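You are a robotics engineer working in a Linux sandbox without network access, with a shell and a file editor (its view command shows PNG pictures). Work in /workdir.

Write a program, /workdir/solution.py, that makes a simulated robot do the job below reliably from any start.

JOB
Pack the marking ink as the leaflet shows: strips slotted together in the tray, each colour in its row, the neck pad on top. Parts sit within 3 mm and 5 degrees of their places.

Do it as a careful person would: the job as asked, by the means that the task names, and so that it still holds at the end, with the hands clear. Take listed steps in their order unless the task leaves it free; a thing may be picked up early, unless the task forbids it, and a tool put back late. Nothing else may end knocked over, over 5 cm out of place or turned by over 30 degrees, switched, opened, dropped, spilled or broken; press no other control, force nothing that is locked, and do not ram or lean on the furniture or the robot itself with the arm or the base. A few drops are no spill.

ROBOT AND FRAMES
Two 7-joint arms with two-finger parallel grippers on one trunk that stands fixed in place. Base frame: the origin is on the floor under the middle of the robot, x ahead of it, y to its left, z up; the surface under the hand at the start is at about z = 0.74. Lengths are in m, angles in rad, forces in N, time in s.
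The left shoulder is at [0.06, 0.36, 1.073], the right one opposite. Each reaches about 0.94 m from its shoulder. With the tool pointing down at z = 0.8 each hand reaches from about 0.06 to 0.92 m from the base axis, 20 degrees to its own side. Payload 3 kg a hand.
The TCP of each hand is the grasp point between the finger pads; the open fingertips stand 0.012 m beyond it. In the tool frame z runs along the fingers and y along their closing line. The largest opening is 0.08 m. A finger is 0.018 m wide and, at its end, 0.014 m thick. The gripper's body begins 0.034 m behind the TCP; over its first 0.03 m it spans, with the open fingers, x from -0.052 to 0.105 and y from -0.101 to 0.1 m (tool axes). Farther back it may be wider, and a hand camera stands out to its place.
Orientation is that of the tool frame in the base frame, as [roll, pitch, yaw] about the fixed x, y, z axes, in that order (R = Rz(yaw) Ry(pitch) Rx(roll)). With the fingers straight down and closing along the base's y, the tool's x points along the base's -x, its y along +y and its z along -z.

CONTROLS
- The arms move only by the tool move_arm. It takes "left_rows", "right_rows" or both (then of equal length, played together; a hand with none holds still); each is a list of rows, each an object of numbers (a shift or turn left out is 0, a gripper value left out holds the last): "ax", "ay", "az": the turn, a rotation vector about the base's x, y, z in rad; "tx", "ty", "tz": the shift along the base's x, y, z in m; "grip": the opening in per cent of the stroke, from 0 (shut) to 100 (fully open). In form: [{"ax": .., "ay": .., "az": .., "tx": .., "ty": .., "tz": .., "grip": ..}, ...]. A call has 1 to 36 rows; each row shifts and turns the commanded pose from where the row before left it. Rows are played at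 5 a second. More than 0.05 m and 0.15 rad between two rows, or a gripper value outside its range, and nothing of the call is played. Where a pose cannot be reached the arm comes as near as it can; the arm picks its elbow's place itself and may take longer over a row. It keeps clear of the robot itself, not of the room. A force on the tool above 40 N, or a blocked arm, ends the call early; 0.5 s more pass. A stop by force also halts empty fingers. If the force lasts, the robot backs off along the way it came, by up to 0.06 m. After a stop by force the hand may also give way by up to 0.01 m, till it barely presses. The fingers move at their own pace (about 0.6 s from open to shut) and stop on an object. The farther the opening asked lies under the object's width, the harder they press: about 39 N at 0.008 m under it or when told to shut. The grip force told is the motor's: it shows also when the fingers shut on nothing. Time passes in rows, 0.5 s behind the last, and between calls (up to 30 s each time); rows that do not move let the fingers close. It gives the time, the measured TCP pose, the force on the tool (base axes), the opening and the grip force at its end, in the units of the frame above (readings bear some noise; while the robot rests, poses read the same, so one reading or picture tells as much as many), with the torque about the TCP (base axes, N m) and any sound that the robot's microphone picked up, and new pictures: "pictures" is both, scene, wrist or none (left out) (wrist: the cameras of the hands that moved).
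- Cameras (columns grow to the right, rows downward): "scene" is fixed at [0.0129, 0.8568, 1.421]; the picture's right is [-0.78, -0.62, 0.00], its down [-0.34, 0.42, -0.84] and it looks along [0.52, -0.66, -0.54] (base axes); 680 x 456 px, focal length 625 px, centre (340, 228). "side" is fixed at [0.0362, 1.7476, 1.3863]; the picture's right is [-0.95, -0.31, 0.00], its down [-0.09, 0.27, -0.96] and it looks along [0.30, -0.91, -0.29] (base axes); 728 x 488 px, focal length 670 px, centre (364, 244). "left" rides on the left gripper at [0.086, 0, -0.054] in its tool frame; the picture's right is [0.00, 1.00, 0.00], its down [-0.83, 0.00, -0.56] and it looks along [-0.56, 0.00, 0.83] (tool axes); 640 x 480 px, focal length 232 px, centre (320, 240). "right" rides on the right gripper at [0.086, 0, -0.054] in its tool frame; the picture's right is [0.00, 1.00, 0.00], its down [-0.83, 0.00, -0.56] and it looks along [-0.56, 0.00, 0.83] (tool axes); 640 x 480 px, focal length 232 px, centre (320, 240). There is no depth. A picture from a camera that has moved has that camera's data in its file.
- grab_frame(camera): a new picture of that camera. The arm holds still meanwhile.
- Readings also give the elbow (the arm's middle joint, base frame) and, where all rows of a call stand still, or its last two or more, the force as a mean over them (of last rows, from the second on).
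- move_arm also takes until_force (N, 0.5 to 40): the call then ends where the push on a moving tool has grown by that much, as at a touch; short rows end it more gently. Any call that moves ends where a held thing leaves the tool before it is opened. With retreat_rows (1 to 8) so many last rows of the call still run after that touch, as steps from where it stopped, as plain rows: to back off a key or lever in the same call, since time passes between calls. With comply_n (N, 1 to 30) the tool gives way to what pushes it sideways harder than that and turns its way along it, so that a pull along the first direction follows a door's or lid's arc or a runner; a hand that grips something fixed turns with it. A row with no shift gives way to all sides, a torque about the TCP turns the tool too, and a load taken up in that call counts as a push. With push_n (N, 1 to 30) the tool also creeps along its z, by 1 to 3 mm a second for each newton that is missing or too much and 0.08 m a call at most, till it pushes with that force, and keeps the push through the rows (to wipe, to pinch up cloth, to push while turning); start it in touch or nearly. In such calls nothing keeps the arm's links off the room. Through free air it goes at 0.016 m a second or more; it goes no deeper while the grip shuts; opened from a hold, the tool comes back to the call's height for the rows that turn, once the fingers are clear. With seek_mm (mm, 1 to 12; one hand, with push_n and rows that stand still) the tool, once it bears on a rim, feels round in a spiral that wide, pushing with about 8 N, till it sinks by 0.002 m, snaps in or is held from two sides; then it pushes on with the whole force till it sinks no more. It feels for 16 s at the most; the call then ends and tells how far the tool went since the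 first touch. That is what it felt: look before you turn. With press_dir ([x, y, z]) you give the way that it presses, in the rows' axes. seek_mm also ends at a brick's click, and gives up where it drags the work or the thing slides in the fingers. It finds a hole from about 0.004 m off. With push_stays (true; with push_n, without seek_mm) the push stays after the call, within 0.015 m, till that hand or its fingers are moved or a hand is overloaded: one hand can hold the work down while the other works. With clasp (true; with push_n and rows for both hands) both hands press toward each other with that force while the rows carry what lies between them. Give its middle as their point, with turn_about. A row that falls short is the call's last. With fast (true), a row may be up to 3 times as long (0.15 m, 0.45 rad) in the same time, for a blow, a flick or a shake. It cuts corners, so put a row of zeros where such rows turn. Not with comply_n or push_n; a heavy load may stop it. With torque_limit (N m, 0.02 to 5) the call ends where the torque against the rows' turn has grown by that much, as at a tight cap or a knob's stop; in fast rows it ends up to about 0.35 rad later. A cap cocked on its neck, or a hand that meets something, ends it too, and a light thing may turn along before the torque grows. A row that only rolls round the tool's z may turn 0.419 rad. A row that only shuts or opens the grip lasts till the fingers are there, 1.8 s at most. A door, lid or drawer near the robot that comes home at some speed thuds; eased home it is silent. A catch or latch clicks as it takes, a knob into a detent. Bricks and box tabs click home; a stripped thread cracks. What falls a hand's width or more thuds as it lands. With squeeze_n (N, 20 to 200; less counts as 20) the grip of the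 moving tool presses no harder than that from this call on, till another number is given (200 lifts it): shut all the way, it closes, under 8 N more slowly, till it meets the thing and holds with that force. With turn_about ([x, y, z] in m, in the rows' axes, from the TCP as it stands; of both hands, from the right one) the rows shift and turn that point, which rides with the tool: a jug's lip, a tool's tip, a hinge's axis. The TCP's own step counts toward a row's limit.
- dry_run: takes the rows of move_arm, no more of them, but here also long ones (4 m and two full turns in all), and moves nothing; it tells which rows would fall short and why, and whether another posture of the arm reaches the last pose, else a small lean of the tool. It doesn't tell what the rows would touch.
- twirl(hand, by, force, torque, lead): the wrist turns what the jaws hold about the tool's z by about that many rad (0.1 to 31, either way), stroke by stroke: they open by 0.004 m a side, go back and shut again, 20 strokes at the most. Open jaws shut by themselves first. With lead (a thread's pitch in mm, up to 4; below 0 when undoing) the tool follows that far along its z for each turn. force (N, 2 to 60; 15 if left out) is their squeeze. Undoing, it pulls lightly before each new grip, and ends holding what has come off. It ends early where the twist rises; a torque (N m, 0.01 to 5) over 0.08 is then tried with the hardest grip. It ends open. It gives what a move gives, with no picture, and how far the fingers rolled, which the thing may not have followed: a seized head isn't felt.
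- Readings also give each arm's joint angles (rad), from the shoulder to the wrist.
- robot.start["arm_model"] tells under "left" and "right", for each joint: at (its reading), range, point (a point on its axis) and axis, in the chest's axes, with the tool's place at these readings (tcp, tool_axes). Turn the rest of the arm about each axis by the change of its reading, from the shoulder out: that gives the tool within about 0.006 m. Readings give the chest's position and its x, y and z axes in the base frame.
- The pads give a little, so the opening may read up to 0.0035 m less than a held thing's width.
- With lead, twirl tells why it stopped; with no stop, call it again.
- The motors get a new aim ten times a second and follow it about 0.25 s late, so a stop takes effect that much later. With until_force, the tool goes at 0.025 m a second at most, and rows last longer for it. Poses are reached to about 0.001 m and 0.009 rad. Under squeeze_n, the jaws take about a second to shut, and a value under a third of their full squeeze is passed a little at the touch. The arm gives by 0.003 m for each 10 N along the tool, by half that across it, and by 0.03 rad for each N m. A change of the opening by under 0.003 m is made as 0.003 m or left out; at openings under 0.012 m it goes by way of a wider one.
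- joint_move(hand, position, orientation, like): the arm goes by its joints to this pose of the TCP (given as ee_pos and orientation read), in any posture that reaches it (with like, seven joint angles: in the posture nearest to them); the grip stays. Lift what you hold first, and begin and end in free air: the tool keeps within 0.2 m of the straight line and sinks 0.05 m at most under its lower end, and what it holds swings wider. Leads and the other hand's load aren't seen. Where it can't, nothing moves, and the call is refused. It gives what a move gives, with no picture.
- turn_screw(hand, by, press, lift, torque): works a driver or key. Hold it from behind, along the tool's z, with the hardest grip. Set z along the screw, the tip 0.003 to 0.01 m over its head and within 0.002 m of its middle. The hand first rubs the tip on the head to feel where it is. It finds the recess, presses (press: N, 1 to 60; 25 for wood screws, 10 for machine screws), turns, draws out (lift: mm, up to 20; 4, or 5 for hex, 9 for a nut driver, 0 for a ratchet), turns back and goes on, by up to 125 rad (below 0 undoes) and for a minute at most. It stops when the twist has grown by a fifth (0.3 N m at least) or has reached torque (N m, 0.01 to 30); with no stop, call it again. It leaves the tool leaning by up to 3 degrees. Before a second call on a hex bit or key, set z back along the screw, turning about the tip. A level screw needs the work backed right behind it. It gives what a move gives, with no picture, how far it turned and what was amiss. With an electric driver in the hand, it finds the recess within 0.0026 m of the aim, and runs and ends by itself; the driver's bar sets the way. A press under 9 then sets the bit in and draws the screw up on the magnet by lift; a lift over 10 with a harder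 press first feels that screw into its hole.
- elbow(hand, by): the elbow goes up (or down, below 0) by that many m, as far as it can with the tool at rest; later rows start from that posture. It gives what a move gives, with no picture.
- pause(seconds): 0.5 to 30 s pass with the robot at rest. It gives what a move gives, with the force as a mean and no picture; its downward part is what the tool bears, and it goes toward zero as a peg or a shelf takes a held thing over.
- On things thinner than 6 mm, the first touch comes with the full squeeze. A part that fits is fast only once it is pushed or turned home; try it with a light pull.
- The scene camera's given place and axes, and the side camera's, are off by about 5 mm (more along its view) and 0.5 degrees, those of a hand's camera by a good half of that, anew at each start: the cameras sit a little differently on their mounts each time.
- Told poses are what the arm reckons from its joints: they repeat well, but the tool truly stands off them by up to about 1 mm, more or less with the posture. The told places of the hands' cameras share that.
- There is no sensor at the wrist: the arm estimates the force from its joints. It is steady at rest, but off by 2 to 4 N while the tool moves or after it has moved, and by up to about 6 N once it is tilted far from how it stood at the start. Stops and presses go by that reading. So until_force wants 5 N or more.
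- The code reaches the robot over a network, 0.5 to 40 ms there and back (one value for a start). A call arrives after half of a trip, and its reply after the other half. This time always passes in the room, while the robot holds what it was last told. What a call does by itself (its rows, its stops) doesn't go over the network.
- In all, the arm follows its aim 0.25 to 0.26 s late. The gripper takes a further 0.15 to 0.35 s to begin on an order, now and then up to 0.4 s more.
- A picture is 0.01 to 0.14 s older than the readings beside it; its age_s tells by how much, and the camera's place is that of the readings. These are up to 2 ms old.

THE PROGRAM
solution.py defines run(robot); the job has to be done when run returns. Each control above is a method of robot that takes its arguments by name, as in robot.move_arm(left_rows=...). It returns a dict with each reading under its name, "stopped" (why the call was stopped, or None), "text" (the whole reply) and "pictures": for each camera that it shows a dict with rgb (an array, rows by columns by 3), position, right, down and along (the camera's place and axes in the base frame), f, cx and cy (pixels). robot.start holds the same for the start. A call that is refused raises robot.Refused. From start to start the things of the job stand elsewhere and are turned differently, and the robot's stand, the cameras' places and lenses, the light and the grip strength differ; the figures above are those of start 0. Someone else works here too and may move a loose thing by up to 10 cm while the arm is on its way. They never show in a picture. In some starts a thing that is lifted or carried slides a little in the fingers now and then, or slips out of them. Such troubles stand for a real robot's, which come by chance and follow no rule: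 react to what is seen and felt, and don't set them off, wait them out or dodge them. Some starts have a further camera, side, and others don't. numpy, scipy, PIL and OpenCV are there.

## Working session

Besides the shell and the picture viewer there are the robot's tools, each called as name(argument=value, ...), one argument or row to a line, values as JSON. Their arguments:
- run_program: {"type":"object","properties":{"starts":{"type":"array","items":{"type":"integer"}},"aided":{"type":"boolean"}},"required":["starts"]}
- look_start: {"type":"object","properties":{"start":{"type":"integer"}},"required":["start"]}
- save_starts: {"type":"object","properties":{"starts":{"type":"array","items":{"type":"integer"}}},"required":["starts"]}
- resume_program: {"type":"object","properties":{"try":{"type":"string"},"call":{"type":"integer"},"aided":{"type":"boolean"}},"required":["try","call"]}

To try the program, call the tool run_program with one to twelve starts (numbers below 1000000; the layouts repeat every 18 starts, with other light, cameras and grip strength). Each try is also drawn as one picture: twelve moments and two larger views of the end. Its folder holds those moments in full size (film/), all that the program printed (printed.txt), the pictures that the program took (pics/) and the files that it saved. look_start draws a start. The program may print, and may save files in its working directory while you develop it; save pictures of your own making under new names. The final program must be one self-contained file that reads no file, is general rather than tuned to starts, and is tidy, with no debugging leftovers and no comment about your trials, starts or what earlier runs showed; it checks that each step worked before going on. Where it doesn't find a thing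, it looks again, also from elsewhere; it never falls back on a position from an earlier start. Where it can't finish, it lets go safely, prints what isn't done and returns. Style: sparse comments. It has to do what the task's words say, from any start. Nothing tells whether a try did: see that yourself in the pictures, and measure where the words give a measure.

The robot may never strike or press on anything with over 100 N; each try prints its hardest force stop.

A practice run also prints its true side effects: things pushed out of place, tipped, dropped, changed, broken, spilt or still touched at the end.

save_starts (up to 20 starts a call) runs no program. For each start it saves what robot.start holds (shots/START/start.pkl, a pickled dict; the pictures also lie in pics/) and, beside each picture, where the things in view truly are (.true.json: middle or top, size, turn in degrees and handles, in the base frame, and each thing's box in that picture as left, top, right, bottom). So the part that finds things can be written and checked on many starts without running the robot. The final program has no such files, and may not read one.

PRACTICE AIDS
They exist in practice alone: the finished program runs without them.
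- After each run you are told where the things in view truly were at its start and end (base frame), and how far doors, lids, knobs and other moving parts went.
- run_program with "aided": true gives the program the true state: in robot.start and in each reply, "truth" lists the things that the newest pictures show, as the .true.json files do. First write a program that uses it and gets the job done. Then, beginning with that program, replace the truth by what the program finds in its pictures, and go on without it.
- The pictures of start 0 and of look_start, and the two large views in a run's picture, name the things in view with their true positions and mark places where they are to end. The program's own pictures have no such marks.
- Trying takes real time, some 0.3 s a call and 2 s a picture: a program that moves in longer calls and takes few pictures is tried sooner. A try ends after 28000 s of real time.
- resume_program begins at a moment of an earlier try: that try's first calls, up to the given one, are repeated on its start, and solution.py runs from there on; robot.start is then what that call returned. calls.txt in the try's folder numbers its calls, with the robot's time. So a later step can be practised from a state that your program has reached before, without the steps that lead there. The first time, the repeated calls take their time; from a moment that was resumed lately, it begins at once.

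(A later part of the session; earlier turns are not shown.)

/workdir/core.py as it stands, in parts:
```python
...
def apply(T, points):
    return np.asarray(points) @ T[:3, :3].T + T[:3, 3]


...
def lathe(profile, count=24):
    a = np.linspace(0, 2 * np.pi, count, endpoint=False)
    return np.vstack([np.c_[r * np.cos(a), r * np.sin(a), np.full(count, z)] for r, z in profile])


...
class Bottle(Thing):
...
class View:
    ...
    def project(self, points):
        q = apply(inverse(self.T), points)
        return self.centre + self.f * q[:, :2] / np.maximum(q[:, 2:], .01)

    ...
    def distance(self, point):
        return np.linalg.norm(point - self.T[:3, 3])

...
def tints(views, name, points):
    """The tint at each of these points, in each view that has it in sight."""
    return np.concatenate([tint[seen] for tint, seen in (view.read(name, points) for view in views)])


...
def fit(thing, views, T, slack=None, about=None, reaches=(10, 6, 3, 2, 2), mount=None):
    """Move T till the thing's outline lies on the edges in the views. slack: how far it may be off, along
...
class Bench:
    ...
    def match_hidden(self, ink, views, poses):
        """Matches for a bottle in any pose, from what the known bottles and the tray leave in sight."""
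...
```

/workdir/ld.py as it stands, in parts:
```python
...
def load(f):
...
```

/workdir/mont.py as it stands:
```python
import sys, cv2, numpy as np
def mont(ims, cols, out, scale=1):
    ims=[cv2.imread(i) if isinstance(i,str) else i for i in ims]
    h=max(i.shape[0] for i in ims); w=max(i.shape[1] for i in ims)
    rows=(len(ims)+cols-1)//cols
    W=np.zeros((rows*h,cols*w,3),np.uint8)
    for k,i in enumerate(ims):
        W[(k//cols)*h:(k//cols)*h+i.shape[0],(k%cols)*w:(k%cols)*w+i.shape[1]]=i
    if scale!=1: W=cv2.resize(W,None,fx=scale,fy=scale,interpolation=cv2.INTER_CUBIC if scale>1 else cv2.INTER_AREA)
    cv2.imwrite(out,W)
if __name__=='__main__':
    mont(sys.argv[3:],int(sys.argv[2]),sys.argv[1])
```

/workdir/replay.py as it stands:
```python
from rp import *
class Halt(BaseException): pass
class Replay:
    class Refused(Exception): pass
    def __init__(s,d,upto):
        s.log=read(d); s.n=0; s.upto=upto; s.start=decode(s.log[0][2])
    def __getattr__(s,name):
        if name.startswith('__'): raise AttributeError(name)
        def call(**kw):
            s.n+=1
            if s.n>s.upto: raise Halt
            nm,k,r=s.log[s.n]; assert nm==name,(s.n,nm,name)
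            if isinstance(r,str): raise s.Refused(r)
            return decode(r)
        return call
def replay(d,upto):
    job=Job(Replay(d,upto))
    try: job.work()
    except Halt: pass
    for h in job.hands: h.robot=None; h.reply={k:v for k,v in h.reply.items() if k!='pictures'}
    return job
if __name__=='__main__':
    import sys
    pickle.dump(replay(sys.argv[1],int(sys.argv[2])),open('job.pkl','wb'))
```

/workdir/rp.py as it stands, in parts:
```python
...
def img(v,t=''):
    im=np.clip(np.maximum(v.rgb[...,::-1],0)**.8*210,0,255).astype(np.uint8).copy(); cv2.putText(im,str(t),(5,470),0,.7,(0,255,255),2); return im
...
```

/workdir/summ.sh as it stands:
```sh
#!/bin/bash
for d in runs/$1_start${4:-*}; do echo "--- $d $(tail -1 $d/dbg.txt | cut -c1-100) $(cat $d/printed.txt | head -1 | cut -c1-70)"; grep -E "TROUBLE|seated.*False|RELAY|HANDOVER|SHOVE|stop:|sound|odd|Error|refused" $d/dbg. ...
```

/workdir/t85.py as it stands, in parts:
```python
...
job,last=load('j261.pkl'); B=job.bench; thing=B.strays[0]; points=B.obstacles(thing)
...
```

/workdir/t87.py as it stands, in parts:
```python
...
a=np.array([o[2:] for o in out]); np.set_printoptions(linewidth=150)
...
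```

```bash
cd /workdir && sed -n 290,385p src/f_job.py; cat src/d_hand.py
```

```text
                views, pose = [self.move(giver, T @ giver.grasp.T, look=True)], T @ grasp.T
                if self.can_go(taker, backed(pose, .06), pose):
                    break
        else:
            raise Trouble(f"the {thing.name} can't be passed to the other hand")
        for side in (-.07, .07):
            lookout = pose @ frame((0, side, -.07))
            if clearance(lookout, .08, giver.bulk) > .012 and self.can_go(taker, lookout):
                views.append(self.move(taker, lookout, opening=.08, look=True))
        opening = grasp.wide + .008
        views.append(self.move(taker, backed(pose, .06), opening=opening, look=True))
        model = copy.copy(thing)
        if thing.tint == "card":
            model.astray = True
        swung = [giver.T @ frame(turn=(0, angle, 0)) @ inverse(giver.grasp.T) for angle in np.linspace(-.6, .6, 7)]
        match = max((fit(model, views, T, (.005, .002, .005, .1, .15, .05), giver.T, (24, 16, 10, 6, 3, 2, 2))
                     for T in swung), key=lambda match: match.merit)
        if not (giver.holding and match.good):
            raise Trouble(f"the {thing.name} does not show in the fingers")
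        giver.grasp, pose = giver.grasp._replace(T=inverse(match.T) @ giver.T), match.T @ grasp.T
        if not room_for(giver.grasp, grasp, .004):
            return
        taker.go(backed(pose, .03))
        if taker.feel(pose) > .002:
            raise Trouble(f"something is in the way at the {thing.name}")
        taker.seize(thing, grasp, pose)
        self.active, giver.load = giver, None
        giver.grip(min(giver.grasp.wide + .008, .08))
        giver.go(backed(giver.aim, .06))
        self.make_way(taker)

    def check_grasp(self, hand, view):
        """Measure how the load now sits in the fingers."""
        thing, T = hand.load, view.tool @ inverse(hand.grasp.T)
        if not hand.holding:
            raise Trouble(f"the {thing.name} has left the hand")
        if isinstance(thing, Strip):
            view = view.behind([other.body for other in self.bench.things()])
            match = fit(thing, [view], T, (.002, .001, 0, 0, 0, .005), view.tool, (20, 10, 5, 3))
            if match.clash > .6:
                hand.grasp = hand.grasp._replace(use="hold")
                raise Trouble(f"the {thing.name} sits askew in the fingers")
            T = T @ frame(((inverse(T) @ match.T)[0, 3], 0, 0))
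        elif isinstance(thing, Pad):
            match = fit(thing, [view], T, (.003, .002, .002, .01, .02, .01), view.tool)
            T = match.T if match.good else T
        hand.grasp = hand.grasp._replace(T=inverse(T) @ view.tool)

    def viewpoint(self, hand, T):
        """From where to look at the load and its place: a little aside, where the load would hide too much."""
        over = carried(T @ hand.grasp.T, hand.load, hand.grasp)
        aside = {Pad: -.06 * T[:3, 0], Strip: .045 * over[:3, 0] * (1, 1, 0)}.get(type(hand.load), np.zeros(3))
        for part in (1, .6, .3):
            there = moved(over, *aside * part)
            if hand.stretch(there) < .711 and clearance(there, .04, self.bench.obstacles()) > .01:
                return there
        return over

    def put(self, hand, T, anchor=None):
        """Carry the load to the pose T, which moves with the anchor; let it down, let go and look."""
        bench, thing = self.bench, hand.load
        if thing.tint == "card":
            thing.astray = False
        view = self.travel(hand, self.viewpoint(hand, T), look=True)
        self.check_grasp(hand, view)
        if anchor:
            at = inverse(anchor.T) @ T
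            bench.refresh(anchor, hand.unmasked(view), .01)
            T = anchor.T @ at
        pose = T @ hand.grasp.T
        over = carried(pose, thing, hand.grasp)
        via = [over] if apart(over, hand.aim) > .006 else []
        hand.go(*via, moved(pose, dz=thing.entry + .018))
        for nudge in NUDGES:
            if nudge.any():
                hand.go(moved(hand.aim, dz=.008), moved(pose, *T[:3, :3] @ nudge + (0, 0, early + .005)))
            early = hand.feel(moved(pose, *T[:3, :3] @ nudge - (0, 0, .003)))
            if early < thing.leeway - .013 * nudge.any():
                break
        else:
            # A strip that has caught swings in the fingers; the other hand has to take it afresh.
            hand.grasp = hand.grasp._replace(use="hold" if isinstance(thing, Strip) else hand.grasp.use)
            raise Trouble(f"the {thing.name} does not go down to its place")
        self.release(hand, hand.grasp.narrow)
        thing.T = T
        if early > .01 and anchor and thing is not bench.pad:
            self.press_home(hand, thing, pose, early)
        return hand.go(over, look=True)

    @staticmethod
    def press_home(hand, thing, pose, early):
        """A part that touched too soon has slid in the fingers or is stuck; a press on its top tells which."""
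        touch = moved(pose, dz=thing.body[:, 2].max() - apply(pose, grid((-.009, .009), [0], [.012]))[:, 2].min())
        hand.go(moved(touch, dz=early + .015))
        hand.grip(0)
        if hand.feel(moved(touch, dz=-.003), force=12) > .007:
# ---------------------------------------------------------------- the hands

POSTURE = np.array([-.5, -.8, 0, 2.7, 0, 1.3, -.5])


def hand_boxes(opening):
    """Middles and half sizes of boxes round the hand in the tool frame: its body, the jaws' gap and the fingers."""
    boxes = [((-.052, -.101, -.064), (.105, .101, -.034)), ((-.07, -.11, -.3), (.12, .11, -.064)),
             ((-.009, -opening / 2, -.034), (.009, opening / 2, .007))]
    for side in (-1, 1):
        for thick, back, tip in ((.014, -.012, .012), (.02, -.024, -.012), (.03, -.034, -.024)):
            boxes.append(((-.009, side * opening / 2, back), (.009, side * (opening / 2 + thick), tip)))
    boxes = np.array(boxes)
    return boxes.mean(1), abs(boxes[:, 1] - boxes[:, 0]) / 2


def clearance(T, opening, points):
    """Least distance between the hand at T and the points or the table, up to 0.03."""
    middle, half = hand_boxes(opening)
    least = np.min(apply(T, middle)[:, 2] - half @ abs(T[2, :3])) - TABLE
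    points = (points - T[:3, 3]) @ T[:3, :3]
    points = points[np.all(abs(points - (.025, 0, -.14)) < (.13, .145, .19), 1)]
    least = min(least, .03)
    if len(points):
        out = abs(points - middle[:, None]) - half[:, None]
        least = min(least, np.min(np.linalg.norm(np.maximum(out, 0), axis=2) + np.minimum(out.max(2), 0)))
    return least


def hand_points(opening):
    middle, half = hand_boxes(opening)
    return np.vstack([m + grid(*(np.linspace(-a, a, int(a / .012) + 2) for a in h)) for m, h in zip(middle, half)])


def room_for(first, second, gap=.012):
    """Whether two hands can hold one thing by these grasps."""
    return first.T[:3, 2] @ second.T[:3, 2] > -.6 and all(
        clearance(moved(a.T, dz=2), a.wide, apply(moved(b.T, dz=2), hand_points(b.wide))) > gap
        for a, b in ((first, second), (second, first)))


class Hand:
    def __init__(self, robot, name):
        self.robot, self.name = robot, name
        self.side = 1 if name == "left" else -1
        self.shoulder = np.array([.06, .36 * self.side, 1.073])
        self.rest = tool((.33, .5 * self.side, 1.12))
        self.mount = Mount()
        self.reply = robot.start
        self.aim = self.T
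        self.load = self.grasp = None
        self.shunned, self.missed = [], []

    @property
    def T(self):
        T = frame(self.reply[self.name + "_ee_pos"])
        T[:3, :3] = Rotation.from_euler("xyz", self.reply[self.name + "_orientation"]).as_matrix()
        return T

    @property
    def opening(self):
        return self.reply[self.name + "_grip_width"]

    @property
    def holding(self):
        return self.load is not None and max(self.grasp.width - .0035, .001) < self.opening < self.grasp.width + .002

    @property
    def bulk(self):
        load = [apply(inverse(self.grasp.T), self.load.bulk)] if self.load else []
        return apply(self.aim, np.vstack([hand_points(self.opening)] + load))

    def bearing(self, position):
        return np.arctan2(position[1] - self.shoulder[1], position[0] - self.shoulder[0])

    def coordinates(self, T):
        """The inverse of posed, with the yaw unwrapped about the middle of the last joint's range."""
        tilt = unit(np.cross((0, 0, -1), T[:3, 2])) * np.arccos(np.clip(-T[2, 2], -1, 1))
        middle = self.bearing(T[:3, 3]) - self.side * np.pi / 4
        return np.r_[T[:3, 3], tilt[:2], middle + wrap(heading(frame(turn=-tilt) @ T @ DOWN) - middle)]

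    def wrist(self, T):
        """The way from the shoulder to the wrist's centre."""
        z = T[:3, 2]
        out = T[:3, 3] - .207 * z - self.shoulder
        across = out - (out @ z) * z
        return out - .088 * across / max(np.linalg.norm(across), 1e-6)

    def stretch(self, T):
        return np.linalg.norm(self.wrist(T))

    def bend(self, T):
        """The angle by which the fingers point lower than the forearm, with the elbow up."""
        (x, y, z), stretch = self.wrist(T), self.stretch(T)
        forearm = np.arcsin(z / stretch) - np.arccos(min((.0476 + stretch ** 2) / (.7856 * stretch), 1)) - .21
        return wrap(forearm - np.arctan2(T[2, 2], T[:2, 2] @ (x, y) / np.hypot(x, y)))

    def strain(self, T):
        """How awkward the pose is for the arm; inf if it is out of reach. Poses that led to trouble count extra."""
        stretch = self.stretch(T)
        turn = wrap(heading(T @ DOWN) - self.bearing(T[:3, 3]) + self.side * np.pi / 4)
        tried, missed = (sum(np.hypot(*(T - S)[:2, 3]) < .07 and abs(T - S)[:3, :3].max() < .3 for S in poses)
                         for poses in (self.shunned, self.missed))
        if stretch > .711 or abs(turn) > 2.65 or T[2, 2] > -.17 or missed > 1:
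            return np.inf
        return (1.5 * ramp(stretch, .66, .711) ** 2 + ramp(stretch, .27, .17) + ramp(abs(turn), 2.1, 2.65)
                + 3 * ramp(self.bend(T), -.25, -.55) + .08 * abs(turn - self.side * np.pi / 4) + 4 * abs(T[2, 1])
                + .5 * max(tried - 1, 0) + missed)

    def between(self, A, B, shift=.04, turn=.13):
        a, b = self.coordinates(A), self.coordinates(B)
        count = int(max(np.linalg.norm((b - a)[:3]) / shift, np.linalg.norm((b - a)[3:]) * 1.2 / turn)) + 1
        return [posed(c) for c in np.linspace(a, b, count + 1)[1:]]

    @staticmethod
    def rows(poses):
        keys = ("tx", "ty", "tz", "ax", "ay", "az")
        return [dict(zip(keys, map(float, np.r_[B[:3, 3] - A[:3, 3], twist(B @ inverse(A))[3:]])))
                for A, B in zip(poses, poses[1:])]

    def reaches(self, goals):
        """Try the way out, in rows as fine as one call allows."""
        for scale in (1, 1.3, 1.7, 2.2, 3, 4, 6):
            poses = [self.aim]
            for goal in goals:
                poses += self.between(poses[-1], goal, .04 * scale, .13 * scale)
            if len(poses) <= 37:
                break
        try:
            return "every row is in reach" in self.robot.dry_run(**{self.name + "_rows": self.rows(poses)})["text"]
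        except self.robot.Refused:
            return False

    def send(self, rows, **options):
        try:
            self.reply = self.robot.move_arm(**{self.name + "_rows": rows}, **options)
        except self.robot.Refused as refusal:
            raise Trouble(f"a move was refused ({refusal})") from None

    def is_at(self, goal):
        off = twist(inverse(goal) @ self.T)
        return np.linalg.norm(off[:3]) < .004 and np.linalg.norm(off[3:]) < .03

    def go(self, *goals, opening=None, look=False, exact=True):
        """Move through free air, halting for a row at each goal."""
        poses = [self.aim]
        for goal in goals:
            poses += self.between(poses[-1], goal) + [goal]
        rows = self.rows(poses)
        if opening is not None:
            rows[max(len(rows) - 5, 0)]["grip"] = opening / .0008
        for first in range(0, len(rows), 36):
            last = look and first + 36 >= len(rows)
            self.send(rows[first:first + 36], **({"pictures": "wrist"} if last else {}))
            if self.reply["stopped"]:
                self.aim = self.T
                raise Trouble(self.reply["stopped"])
        if self.is_at(goals[-1]):
            off = .7 * twist(inverse(goals[-1]) @ self.T)
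            self.aim = goals[-1] @ frame(off[:3], off[3:])
        else:
            self.aim = self.T
            if exact:
                self.missed.append(goals[-1])
                raise Trouble("the arm fell short")
        return self.view() if look else None

    def settle(self):
        """Go to rest in the plain posture, if the joints have wound up on the way there."""
        wound = abs(self.reply[self.name + "_joint angles"] - POSTURE).max() > 1.1
        if not self.is_at(self.rest) or wound and not self.load:
            with contextlib.suppress(self.robot.Refused):
                self.reply = self.robot.joint_move(
                    hand=self.name, position=self.rest[:3, 3].tolist(), like=POSTURE.tolist(),
                    orientation=Rotation.from_matrix(self.rest[:3, :3]).as_euler("xyz").tolist())
                self.aim = self.T
        if apart(self.aim, self.rest) > .05:
            raise Trouble("the arm can't go to rest")

    def feel(self, goal, force=8, look=False, step=.04):
        """Move straight and slowly till something is touched; gives the distance that was left."""
        start, way = self.aim[:3, 3], goal[:3, 3] - self.aim[:3, 3]
        rows = self.rows([self.aim] + self.between(self.aim, goal, step) + [goal])
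        self.send(rows, until_force=force, **({"pictures": "wrist"} if look else {}))
        if not self.reply["stopped"] and apart(goal, self.T) < .008:
            self.aim = goal
            return 0.0
        if "row's line" not in (self.reply["stopped"] or ""):
            self.aim = self.T
            self.missed += [] if self.reply["stopped"] else [goal]
            raise Trouble(self.reply["stopped"] or "the arm fell short")
        left = way * (1 - (self.T[:3, 3] - start) @ way / (way @ way))
        self.aim = moved(goal, *-left)
        return np.linalg.norm(left)

    def push(self, start, way):
        """Come down beside a thing and push it along that way."""
        self.go(moved(start, dz=.04))
        if self.feel(start) == 0:
            self.feel(moved(start, *way))
            self.go(moved(self.aim, *-.005 * unit(way)))

    def wipe(self, touch, way):
        """Come down on what lies at about this pose and draw it along that way under a light push."""
        self.go(moved(touch, dz=.025))
        self.feel(moved(touch, dz=-.012), force=6)
        self.send(self.rows([self.aim] + self.between(self.aim, moved(self.aim, *way), .008)), push_n=7)
        self.aim = self.T

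    def grip(self, opening, **options):
        self.send([{"grip": opening / .0008}], **options)

    def seize(self, thing, grasp, pose):
        """Close the fingers, which stand at about this pose of the grasp; a card's edges get the least squeeze."""
        self.grip(0, squeeze_n=20 if grasp.use == "lift" else 200)
        off = twist(inverse(pose) @ self.T) * (1, 0, 1, 0, 1, 0)
        self.load, self.grasp = thing, grasp._replace(T=grasp.T @ frame(off[:3], off[3:]))
        if not self.holding:
            self.load = None
            raise Trouble(f"the fingers did not close on the {thing.name}")

    def view(self):
        pictures = self.reply.get("pictures") or {}
        if self.name not in pictures or self.reply is self.robot.start:
            pictures = self.robot.grab_frame(camera=self.name)["pictures"]
        return View(pictures[self.name], self.mount, self.T, self.opening)

    def unmasked(self, view):
        """The view without what the load hides."""
        if not self.load:
            return view
        return view.behind([apply(view.tool @ inverse(self.grasp.T), part) for part in self.load.parts])
```

```bash
cd /workdir && cat replay2.py ld.py rp.py; ./summ.sh 046 150 60 418 | tail -40
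```

```text
"""replay2.py MODULE RUN N OUT: replays a debug build (also with forced drops); saves bench, hands and the last views."""
import sys,os,importlib,pickle,io
import replay as rpl, core
S=importlib.import_module(sys.argv[1])
rob=rpl.Replay(sys.argv[2],int(sys.argv[3])); out=os.path.abspath(sys.argv[4])
os.makedirs('/tmp/rep%d'%os.getpid(),exist_ok=True); os.chdir('/tmp/rep%d'%os.getpid())
S._Rec.dump=lambda *a:None
ts=S.Bench.take_stock; last=[]
def ts2(s,views,former=()):
    last[:]=[S.copy.deepcopy(s),list(views),list(former)]; return ts(s,views,former)
S.Bench.take_stock=ts2
try: S.run(rob)
except rpl.Halt: pass
job=S._JOB[0]
for h in job.hands: h.robot=None; h.reply={k:v for k,v in h.reply.items() if k!='pictures'}
open(out,'wb').write(pickle.dumps((job,last)))
import pickle,core
from core import *
class U(pickle.Unpickler):
    def find_class(s,m,n): return super().find_class('core' if m.startswith('sol') else m,n)
def load(f):
    job,last=U(open(f,'rb')).load()
    job.survey=lambda s:None
    for h in job.hands:
        h.reaches=lambda goals:True; h.settle=lambda:None
        def go(*goals,h=h,**k): h.aim=goals[-1]
        h.go=go
    return job,last
import pickle,cv2,numpy as np,re
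from core import *
from mont import mont
from t10 import draw
def read(d):
    out=[]
    with open(f'runs/{d}/log.pkl','rb') as f:
        while True:
            try: out.append(pickle.load(f))
            except EOFError: break
    return out
def decode(r):
    if isinstance(r,dict) and r.get('pictures'):
        r=dict(r); r['pictures']={k:{**p,'rgb':cv2.imdecode(p['rgb'],1)} for k,p in r['pictures'].items()}
    return r
class Run:
    def __init__(s,d):
        s.d=d; s.log=read(d); s.txt=open(f'runs/{d}/dbg.txt').read(); s.M={'left':Mount(),'right':Mount()}
        for h,v,sw in re.findall(r'calibrate (\w+) \[(.*)\] (\S+)',s.txt):
            x=np.array(list(map(float,v.split())))/1000; s.M[h].T=frame(x[:3],x[3:]); s.M[h].swell=float(sw)
    def hand(s,n):
        name,kw,r=s.log[n]; return kw.get('camera') or ('left' if 'left_rows' in kw else 'right')
    def view(s,n,h=None):
        h=h or s.hand(n); pic=decode(s.log[n][2])['pictures'][h]
        while not isinstance(s.log[n][2],dict) or h+'_ee_pos' not in s.log[n][2]: n-=1
        r=s.log[n][2]; T=frame(r[h+'_ee_pos']); T[:3,:3]=Rotation.from_euler('xyz',r[h+'_orientation']).as_matrix()
        return View(pic,s.M[h],T,r[h+'_grip_width'])
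    def pics(s,a,b): return [n for n in range(a,min(b,len(s.log))) if isinstance(s.log[n][2],dict) and s.log[n][2].get('pictures')]
    def truth(s,n,name=''):
        while not (isinstance(s.log[n][2],dict) and s.log[n][2].get('truth')): n-=1
        return [t for t in s.log[n][2]['truth'] if name in t['name']]
def img(v,t=''):
    im=np.clip(np.maximum(v.rgb[...,::-1],0)**.8*210,0,255).astype(np.uint8).copy(); cv2.putText(im,str(t),(5,470),0,.7,(0,255,255),2); return im
if __name__=='__main__':
    import sys
    R=Run(sys.argv[1]); ns=R.pics(int(sys.argv[2]),int(sys.argv[3])+1)
    mont([img(R.view(n),n) for n in ns],min(3,len(ns)),'v/a.png')
--- runs/046_start418 END 289 546.5 Stopped, since the black bottle is not where it was. Not packed: 2 x b
FORCED DROP 107 black bottle 5 8
136 242s [black [0.531 -0.048 0.829] -25.0 90] seen bla0.517,-0.074!z0.792,t0,h0
!! 138 248.9 step the black bottle is not where it was
166 302s [black [0.531 -0.048 0.829] -25.0 90] seen bla0.558,-0.022!z0.792,t0,h0 bla0.517,-0.074!z0.792,t0,h0
!! 168 308.1 step the black bottle is not where it was
196 363s [black [0.531 -0.048 0.829] -25.0 90] seen bla0.517,-0.074!z0.792,t0,h0
!! 198 369.2 step the black bottle is not where it was
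226 418s [black [0.531 -0.048 0.829] -25.0 90] seen bla0.517,-0.074!z0.792,t0,h0
!! 228 425.6 step the black bottle is not where it was
256 480s [black [0.531 -0.048 0.829] -25.0 90] seen bla0.558,-0.022!z0.792,t0,h0 bla0.517,-0.074!z0.792,t0,h0
!! 258 485.7 step the black bottle is not where it was
286 536s [black [0.531 -0.048 0.829] -25.0 90] seen bla0.516,-0.074!z0.792,t0,h0
!! 288 543.1 step the black bottle is not where it was
```

```bash
cd /workdir && cat src/c_see.py
```

```text
# ---------------------------------------------------------------- seeing

def finger_parts(opening):
    """The two fingers in the tool frame, with some margin."""
    parts = []
    for side in (-1, 1):
        for sections in (((.013, 0, .015), (-.013, 0, .017)), ((-.008, .004, .018), (-.036, .008, .04))):
            parts.append(np.vstack([grid((-.011, .011), side * (opening / 2 + np.array([inner, outer])), [z])
                                    for z, inner, outer in sections]))
    return parts


class Mount:
    """How a hand's camera truly sits, relative to its told place."""

    def __init__(self):
        self.T = np.eye(4)
        self.swell = 0.0


class View:
    def __init__(self, picture, mount, tool_pose, opening):
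        self.mount, self.tool, self.opening = mount, tool_pose, opening
        u, _, vt = np.linalg.svd(np.c_[picture["right"], picture["down"], picture["along"]])
        self.told = frame(picture["position"])
        self.told[:3, :3] = u @ vt
        self.f = picture["f"]
        self.centre = np.array([picture["cx"], picture["cy"]]) - .5
        rgb = cv2.GaussianBlur(np.asarray(picture["rgb"], np.float32), (0, 0), .7)
        self.size = rgb.shape[:2]
        upper = rgb[:self.size[0] * 5 // 8:4, ::4].reshape(-1, 3)
        pale = upper.min(1)
        low, high = np.percentile(pale, [80, 97])
        self.rgb = rgb / np.median(upper[(pale >= low) & (pale <= high)], 0)
        self.tints, self.traced = {}, []
        hand = [apply(tool_pose, p) for p in finger_parts(opening)]
        blind = cv2.dilate(self.paint(hand), np.ones((13, 13), np.uint8))
        blind[int(self.project(apply(tool_pose, [(.031, 0, -.034)]))[0, 1]):] = 1
        self.free = 1 - blind.astype(np.float32)

    @property
    def T(self):
        return self.told @ self.mount.T

    def project(self, points):
        q = apply(inverse(self.T), points)
        return self.centre + self.f * q[:, :2] / np.maximum(q[:, 2:], .01)

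    def paint(self, parts):
        mask = np.zeros(self.size, np.uint8)
        for part in parts:
            cv2.fillConvexPoly(mask, cv2.convexHull((self.project(part) * 8).round().astype(np.int32)), 1, 8, 3)
        return mask

    def distance(self, point):
        return np.linalg.norm(point - self.T[:3, 3])

    def behind(self, parts):
        """The same view without the pixels that these convex parts cover."""
        other = copy.copy(self)
        other.free = self.free * (1 - cv2.dilate(self.paint(parts), np.ones((9, 9), np.uint8)))
        return other

    def tint(self, name):
        """How much each pixel looks like the named material, 0 to 1."""
        if not self.tints:
            r, g, b = cv2.split(np.log(self.rgb + .03))
            warm, light = r - g, (r + g + b) / 3
            chroma, hue = np.hypot(warm, g - b), np.arctan2(g - b, warm)

            def hued(degrees, width, strength):
                off = np.degrees(abs(wrap(hue - np.float32(np.radians(degrees)))))
                return ramp(chroma, .6 * strength, strength) * ramp(off, 1.4 * width, width)

            t = dict(card=hued(57, 20, .28), red=hued(3, 18, .55), green=hued(150, 25, .32), blue=hued(-115, 25, .4),
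                     black=ramp(chroma, .2, .12) * ramp(light, -.45, -.8),
                     rack=hued(18, 24, .17) * ramp(chroma, .6, .45) * ramp(light, -.4, -.7),
                     bare=ramp(chroma, .2, .12) * ramp(light, -.65, -.4))
            t["pale"] = t["bare"] * ramp(light, -.45, -.3)
            t["tray"] = t["card"] * ramp(warm, .25, .3)
            t["brown"] = np.minimum(t["card"] + t["rack"], 1)
            t["ink"] = t["red"] + t["green"] + t["blue"]
            t["print"] = 1 - t["bare"]
            self.tints.update(t)
        return self.tints[name]

    def lines(self):
        """The straight edges beside card: the ends of the longer ones, and a picture of their doubled angles."""
        if not self.traced:
            light = np.clip(80 * np.log(self.rgb[..., 1:].mean(2) + .05) + 230, 0, 255).astype(np.uint8)
            ends = cv2.createLineSegmentDetector(0, 1.0, .6, 1.0).detect(light)[0]
            ends = np.zeros((0, 2, 2)) if ends is None else ends.reshape(-1, 2, 2)
            along, middle = ends[:, 1] - ends[:, 0], ends.mean(1)
            card = np.maximum(*(sample(self.tint("card"), middle + side * square(along)) for side in (-2.5, 2.5)))
            length = np.linalg.norm(along, axis=1) * (card > .5) * (sample(self.free, middle) > .9)
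            field = np.zeros((*self.size, 2), np.float32)
            for k in np.argsort(length)[np.sum(length < 12):]:
                cv2.line(field, *(8 * ends[k]).round().astype(int).tolist(), doubled(along[k]).tolist(), 4, 8, 3)
            self.traced += [ends[length > 20], field]
        return self.traced

    def rays(self, uv):
        return np.concatenate([(uv - self.centre) / self.f, np.ones_like(uv[..., :1])], -1) @ self.T[:3, :3].T

    def read(self, name, points):
        """The tint at these points, and whether each is in sight."""
        uv = self.project(points)
        return sample(self.tint(name), uv), sample(self.free, uv) > .9

    def outline(self, thing, T):
        """Points along the thing's outline in this view: in its own frame, in pixels, and outward normals."""
        world = [apply(T, part) for part in thing.parts]
        covered, eye = self.paint(world).astype(np.float32), (inverse(T) @ self.T)[:3, 3]
        rims, ways = thing.rims(eye)
        found = [np.c_[rims, square(self.project(apply(T, rims + .01 * ways)) - self.project(apply(T, rims)))]]
        for part, points in zip(thing.parts, world):
            uv = self.project(points)
            ring = cv2.convexHull(uv.astype(np.float32), returnPoints=False)[:, 0]
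            ring = np.r_[ring, ring[0]]
            along = np.diff(uv[ring], axis=0)
            length = np.maximum(np.linalg.norm(along, axis=1), 1e-6)
            ends = np.r_[0, np.cumsum(length)]
            at = np.arange(1, ends[-1], max(2.5, ends[-1] / 500))
            k = np.searchsorted(ends, at) - 1
            share = ((at - ends[k]) / length[k])[:, None]
            own, normal = part[ring[k]] * (1 - share) + part[ring[k + 1]] * share, square(along[k])
            found.append(np.c_[own, normal][sample(covered, self.project(apply(T, own)) + 2.2 * normal) < .2])
        own, normal = np.split(np.vstack(found), [3], axis=1)
        points = apply(T, own)
        uv = self.project(points)
        keep = thing.judged(own, eye) & (apply(inverse(self.T), points)[:, 2] > .02)
        keep &= (sample(self.free, uv + 3 * normal) > .9) & (sample(self.free, uv - 3 * normal) > .9)
        return own[keep], uv[keep], normal[keep]

    def edges(self, thing, uv, normal, reach):
        """For each outline point: how far out the thing's edge lies (nan if none), and whether bare
        table shows where the thing should be."""
        steps = np.arange(-reach - 3, reach + 3.01, .5)
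        spots = uv[:, None] + normal[:, None] * steps[:, None]
        colour, tint = sample(self.rgb, spots), sample(self.tint(thing.tint), spots)
        steps = steps[6:-6]
        slope = np.linalg.norm(colour[:, 2:] - colour[:, :-2], axis=2)
        before, here, after = slope[:, 4:-6], slope[:, 5:-5], slope[:, 6:-4]
        inside = np.max([tint[:, k:k - 12] for k in range(4)], 0)
        change = inside - np.minimum(tint[:, 9:-3], tint[:, 10:-2])
        if thing.astray and thing.tint in ("card", "black"):
            change = np.maximum(change, inside * ramp(here, .02, .06))
        peak = (here >= before) & (here >= after) & (change > .45) & (here > .02)
        score = peak * change * np.sqrt(here) * (1 - .4 * abs(steps) / reach)
        k, i = score.argmax(1), np.arange(len(uv))
        a, b, c = before[i, k], here[i, k], after[i, k]
        offset = steps[k] + .25 * (c - a) / np.maximum(2 * b - a - c, 1e-6)
        bare = np.minimum(*(sample(self.tint("bare"), uv - inset * normal) for inset in (2, 4.5))) > .6
        return np.where(score[i, k] > 0, offset, np.nan), bare


def sample(image, uv):
    if len(uv) > 30000:
        return np.concatenate([sample(image, part) for part in np.array_split(uv, 2)])
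    spots = np.asarray(uv, np.float32).reshape(len(uv), -1, 2) if len(uv) else np.zeros((1, 1, 2), np.float32)
    values = cv2.remap(image, spots, None, cv2.INTER_LINEAR, borderValue=0)[:len(uv)]
    return values.reshape(uv.shape[:-1] + image.shape[2:])


def tints(views, name, points):
    """The tint at each of these points, in each view that has it in sight."""
    return np.concatenate([tint[seen] for tint, seen in (view.read(name, points) for view in views)])


def square(along):
    """Unit normals of these directions in a picture."""
    return along[:, ::-1] * (1, -1) / np.maximum(np.linalg.norm(along, axis=1, keepdims=True), 1e-9)


def doubled(along):
    """Unit vectors at twice the angle of these directions, so that opposite ones become alike."""
    angle = 2 * np.arctan2(along[..., 1], along[..., 0])
    return np.stack([np.cos(angle), np.sin(angle)], -1)


def spread(edges):
    """Five points along each of these edges, which are pairs of points."""
    return edges[:, :1] + (edges[:, 1:] - edges[:, :1]) * np.linspace(.1, .9, 5)[:, None]


class Match:
    """A fitted pose; hits: outline points that agree; share: their part of those in sight; clash: the
    part that lies over bare table instead."""

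    def __init__(self, T, hits, total, bare):
        self.T, self.hits = T, hits
        self.share, self.clash = hits / max(total, 1), bare / max(hits + bare, 1)

    @property
    def good(self):
        return self.hits >= 20 and self.share > .35 and self.clash < .27 and self.share - self.clash > .2

    @property
    def fair(self):
        """Enough for a thing that is expected there."""
        return self.good or self.hits >= 20 and self.share > .22 and self.clash < .15

    @property
    def merit(self):
        return (self.share - self.clash) * self.hits ** .3


def fit(thing, views, T, slack=None, about=None, reaches=(10, 6, 3, 2, 2), mount=None):
    """Move T till the thing's outline lies on the edges in the views. slack: how far it may be off, along
    and round the axes of about. With mount, that camera's seat and the swell of its edges are fitted too."""
    start = F = frame(T[:3, 3]) if about is None else about
    link = inverse(F) @ T
    prior = np.r_[slack or thing.slack, (.004,) * 3 + (.006,) * 3 + (.3,) if mount else (0,) * 7]
    free = prior > 0
    for reach in reaches:
        rows, errors, limits, total, bare = [np.zeros((0, 13))], [[]], [[]], 0, 0
        for view in views:
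            own, uv, normal = view.outline(thing, F @ link)
            offset, empty = view.edges(thing, uv, normal, reach)
            ok, seen = np.isfinite(offset), inverse(view.T) @ F
            limit = .7 + .0003 * view.f / apply(seen @ link, own)[:, 2]
            total += len(own)
            bare += np.sum(empty & ~(abs(offset) < limit + .3))
            p, normal = apply(link, own[ok]), normal[ok]
            q = apply(seen, p)
            g = view.f / q[:, 2:] * np.c_[normal, -(normal * q[:, :2]).sum(1) / q[:, 2]]
            h = g @ seen[:3, :3]
            camera = np.c_[-g, -np.cross(q, g), np.ones(len(q))] * (view.mount is mount)
            rows.append(np.c_[h, np.cross(p, h), camera])
            errors.append(offset[ok] - view.mount.swell)
            limits.append(limit[ok])
        J, e = np.vstack(rows)[:, free], np.concatenate(errors)
        sofar = np.r_[twist(inverse(start) @ F), (*twist(mount.T), mount.swell) if mount else (0,) * 7][free]
        stiff, x = 1 / prior[free] ** 2, np.zeros(free.sum())
        for scale in (reach, reach / 2, reach / 4, reach / 5):
            w = 1 / (1 + ((e - J @ x) / scale) ** 2) ** 2
            H = J.T @ (J * w[:, None]) + np.diag(stiff)
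            x = np.linalg.solve(H, J.T @ (w * e) - stiff * sofar)
        step = np.zeros(13)
        step[free] = x
        F = F @ frame(step[:3], step[3:6])
        if mount:
            mount.T = mount.T @ frame(step[6:9], step[9:12])
            mount.swell += step[12]
    return Match(F @ link, int(np.sum(abs(e - J @ x) < np.concatenate(limits))), total, bare)


def search(thing, views, area, count, alike=4, cell=.004):
    """Likely poses of the thing on the table, best first, from tints seen at its marks.
    Of poses at one spot whose yaws differ by less than alike, only the best is given."""
    edge = int(.16 / cell)
    corner = np.array(area)[:, 0] - edge * cell
    shape = (np.diff(area)[:, 0] / cell).astype(int) + 1
    maps = {}

    def layer(name, height):
        if (name, height) not in maps:
            total, weight = 0, .3
            for view in views:
                plane = inverse(view.T)[:3] @ np.c_[(0, cell, 0, 0), (cell, 0, 0, 0), (*corner, TABLE + height, 1)]
                lens = np.array([[view.f, 0, view.centre[0]], [0, view.f, view.centre[1]], [0, 0, 1]])
                both = np.dstack([view.tint(name) * view.free, view.free])
                both = cv2.warpPerspective(both, lens @ plane, tuple(int(n) for n in shape[::-1] + 2 * edge),
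                                           flags=cv2.INTER_LINEAR | cv2.WARP_INVERSE_MAP)
                rows, columns = np.indices(both.shape[:2])
                ahead = plane[2] @ (0, 0, 1) + plane[2, 0] * columns + plane[2, 1] * rows > .03
                total, weight = total + both[..., 0] * ahead, weight + both[..., 1] * ahead
            maps[name, height] = cv2.GaussianBlur((total / weight).astype(np.float32), (0, 0), .6)
        return maps[name, height]

    scores, poses = np.zeros((len(thing.yaws), *shape), np.float32), []
    for yaw, score in zip(thing.yaws, scores):
        for name, points, weight in thing.marks:
            for x, y, height in apply(flat(0, 0, 0, yaw), points):
                i, j = edge + round(x / cell), edge + round(y / cell)
                score += layer(name, round(height * 200) / 200)[i:i + shape[0], j:j + shape[1]] * (weight / len(points))
    while len(poses) < count and scores.max() > .3:
        k, i, j = np.unravel_index(scores.argmax(), scores.shape)
        poses.append(flat(*(corner + cell * (edge + np.array([i, j]))), TABLE, thing.yaws[k]) @ thing.lie)
        for yaw, score in zip(thing.yaws, scores):
            if abs(wrap(yaw - thing.yaws[k])) < alike:
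                cv2.circle(score, (int(j), int(i)), int(.025 / cell), 0, -1)
    return poses


def support(edges, views, known):
    """How well lines show along each of these edges in space; nil where it belongs to the known things."""
    total, weight = 0, 1
    for view in views:
        uv = view.project(edges.reshape(-1, 3)).reshape(-1, 2, 2)
        spots, way = spread(uv), doubled(uv[:, 1:] - uv[:, :1])
        seen = sample(view.free, spots)
        total = total + (seen * ramp((sample(view.lines()[1], spots) * way).sum(2), .8, .97)).mean(1)
        weight = weight + seen.mean(1)
    gap = np.minimum(known.query(spread(edges), distance_upper_bound=.02)[0], .02).mean(1)
    return np.sqrt(total / weight) * ramp(gap, .005, .01)


def borders(faces):
    return np.stack([faces, np.roll(faces, 1, -2)], -2).reshape(-1, 2, 3)


def strange_edges(views, known, allowed, count=120):
    """Edges of card in space that belong to no known thing, from the lines in pairs of views."""
    edges = [np.zeros((0, 2, 3))]
    for a, b in itertools.permutations(views, 2):
        if .04 < apart(a.T, b.T) < .35:
            rays, others, base = a.rays(a.lines()[0]), b.rays(b.lines()[0]), (b.T - a.T)[:3, 3]
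            normals = np.cross(others[:, 0], others[:, 1])
            depth = (normals @ base)[:, None, None] / (np.einsum("jc,ikc->jik", normals, rays) + 1e-12)
            ends = depth[..., None] * rays
            middle, length = ends.mean(2) - base, np.linalg.norm(ends[:, :, 1] - ends[:, :, 0], axis=2)
            between = (np.cross(others[:, :1], middle) * np.cross(middle, others[:, 1:])).sum(2) > 0
            ends = a.T[:3, 3] + ends[between & (length > .028) & (length < .2) & np.all(abs(depth - .275) < .225, 2)]
            edges.append(ends[allowed(ends.reshape(-1, 3)).reshape(-1, 2).all(1)])
    edges, chosen = np.concatenate(edges), []
    length = np.linalg.norm(edges[:, 1] - edges[:, 0], axis=1)
    score = support(edges, views, known) * length ** .125 if len(edges) else []
    while len(chosen) < count and np.any(score):
        chosen += [edges[score.argmax()], edges[score.argmax(), ::-1]]
        for edge in chosen[-2:]:
            score[abs(edges - edge).max((1, 2)) < .009] = 0
    return chosen


def card_poses(thing, views, known, allowed, count=8):
    """Likely poses of a flat thing: its face is swung about each strange edge, with a corner at the edge's start."""
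    middle, sides = thing.face.mean(0), np.linalg.norm(thing.face[[1, 3]] - thing.face[0], axis=1)
    faces, poses = [np.zeros((0, 4, 3))], []
    for start, end in strange_edges(views, known, allowed):
        along = (end - start) / np.linalg.norm(end - start)
        across = lathe([(1, 0)], 72)[:, :2] @ np.linalg.svd(along[None])[2][1:]
        for x, y in (np.broadcast_arrays(u * sides[0], v * sides[1]) for u, v in ((along, across), (across, along))):
            faces.append(start - .003 * along + np.stack([0 * x, x, x + y, y], 1))
    faces = np.concatenate(faces)
    faces = faces[allowed(faces.reshape(-1, 3)).reshape(-1, 4).all(1)]
    score = support(borders(faces), views, known).reshape(-1, 4).mean(1) if len(faces) else np.zeros(1)
    while len(poses) < count and score.max() > .3:
        face = faces[score.argmax()]
        turn = Rotation.align_vectors(face - face.mean(0), thing.face - middle)[0].as_rotvec()
        poses.append(frame(face.mean(0), turn) @ frame(-middle))
        score[np.linalg.norm(faces[:, :, None] - face, axis=3).min(2).max(1) < .015] = 0
    return poses
```

```bash
cd /workdir && time python replay2.py sol046 046_start418 137 /tmp/s418.pkl >/dev/null; python rp.py 046_start418 108 138; python -c "
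from PIL import Image; im=Image.open('v/a.png'); print(im.size)"
```

```text
(1920, 2880)
real	0m20.534s
user	0m20.554s
sys	0m1.232s
```

```bash
cd /workdir && cat > t110.py <<'E'
import sys,ld
from core import *
from rp import img,mont
job,(b0,views,former)=ld.load(sys.argv[1])
b=job.bench
print(len(views),[ (t.name,t.T[:3,3].round(3),t.upright) for t in b.scattered if t.tint=='black'])
ims=[]
for v in views:
    c=v.project(b.tray.T[None,:3,3]+(0,0,.07))[0]
    if 100<c[0]<540 and 60<c[1]<330:
        im=img(v); x,y=int(c[0]),int(c[1]); im=cv2.copyMakeBorder(im,200,200,200,200,0)[y+200-110:y+200+110,x+200-130:x+200+130]
        ims.append(cv2.resize(im,None,fx=2,fy=2))
mont(ims[:6],3,'v/a.png')
for place in b.places:
    if place.name.endswith('bottle') and not place.part:
        T=b.tray.T@place.at; bo=Bottle('black',T); cap=apply(T,(0,0,.092))
        steep=[v for v in views if v.T[2,3]-cap[2]>.75*v.distance(cap)]
        t=tints(steep,'black',apply(T,lathe([(.006,.09),(.005,.095)],8)))
        m=fit(bo,steep,T,(.002,.002,0,0,0,0),reaches=(5,3,2,2))
        print(place.name,T[:2,3].round(3),len(steep),t.mean().round(2),m.hits,round(m.share,2),round(m.clash,2),m.fair,m.good)
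print([(m.T[:3,3].round(3),m.hits,round(m.share,2),round(m.clash,2)) for m in b0.match_hidden('black',views,[])])
E
python t110.py /tmp/s418.pkl
```

```text
15 [('black bottle', array([ 0.517, -0.074,  0.744]), np.True_), ('black bottle', array([ 0.518, -0.275,  0.74 ]), np.True_)]
black bottle [0.506 0.019] 6 0.0 4 0.02 0.56 False False
black bottle [0.552 0.025] 6 0.01 11 0.04 0.45 False False
blue bottle [ 0.511 -0.028] 7 0.06 5 0.02 0.79 False False
blue bottle [ 0.558 -0.022] 7 0.97 65 0.21 0.04 False False
blue bottle [ 0.605 -0.016] 5 0.0 1 0.0 0.94 False False
red bottle [ 0.517 -0.074] 6 1.0 52 0.24 0.0 True False
red bottle [ 0.563 -0.069] 6 0.0 9 0.04 0.0 False False
red bottle [ 0.61  -0.063] 5 0.0 3 0.01 0.81 False False
green bottle [ 0.522 -0.121] 7 0.0 2 0.01 0.0 False False
green bottle [ 0.569 -0.115] 6 0.0 4 0.01 0.0 False False
green bottle [ 0.616 -0.11 ] 5 0.0 2 0.01 0.85 False False
[]
```

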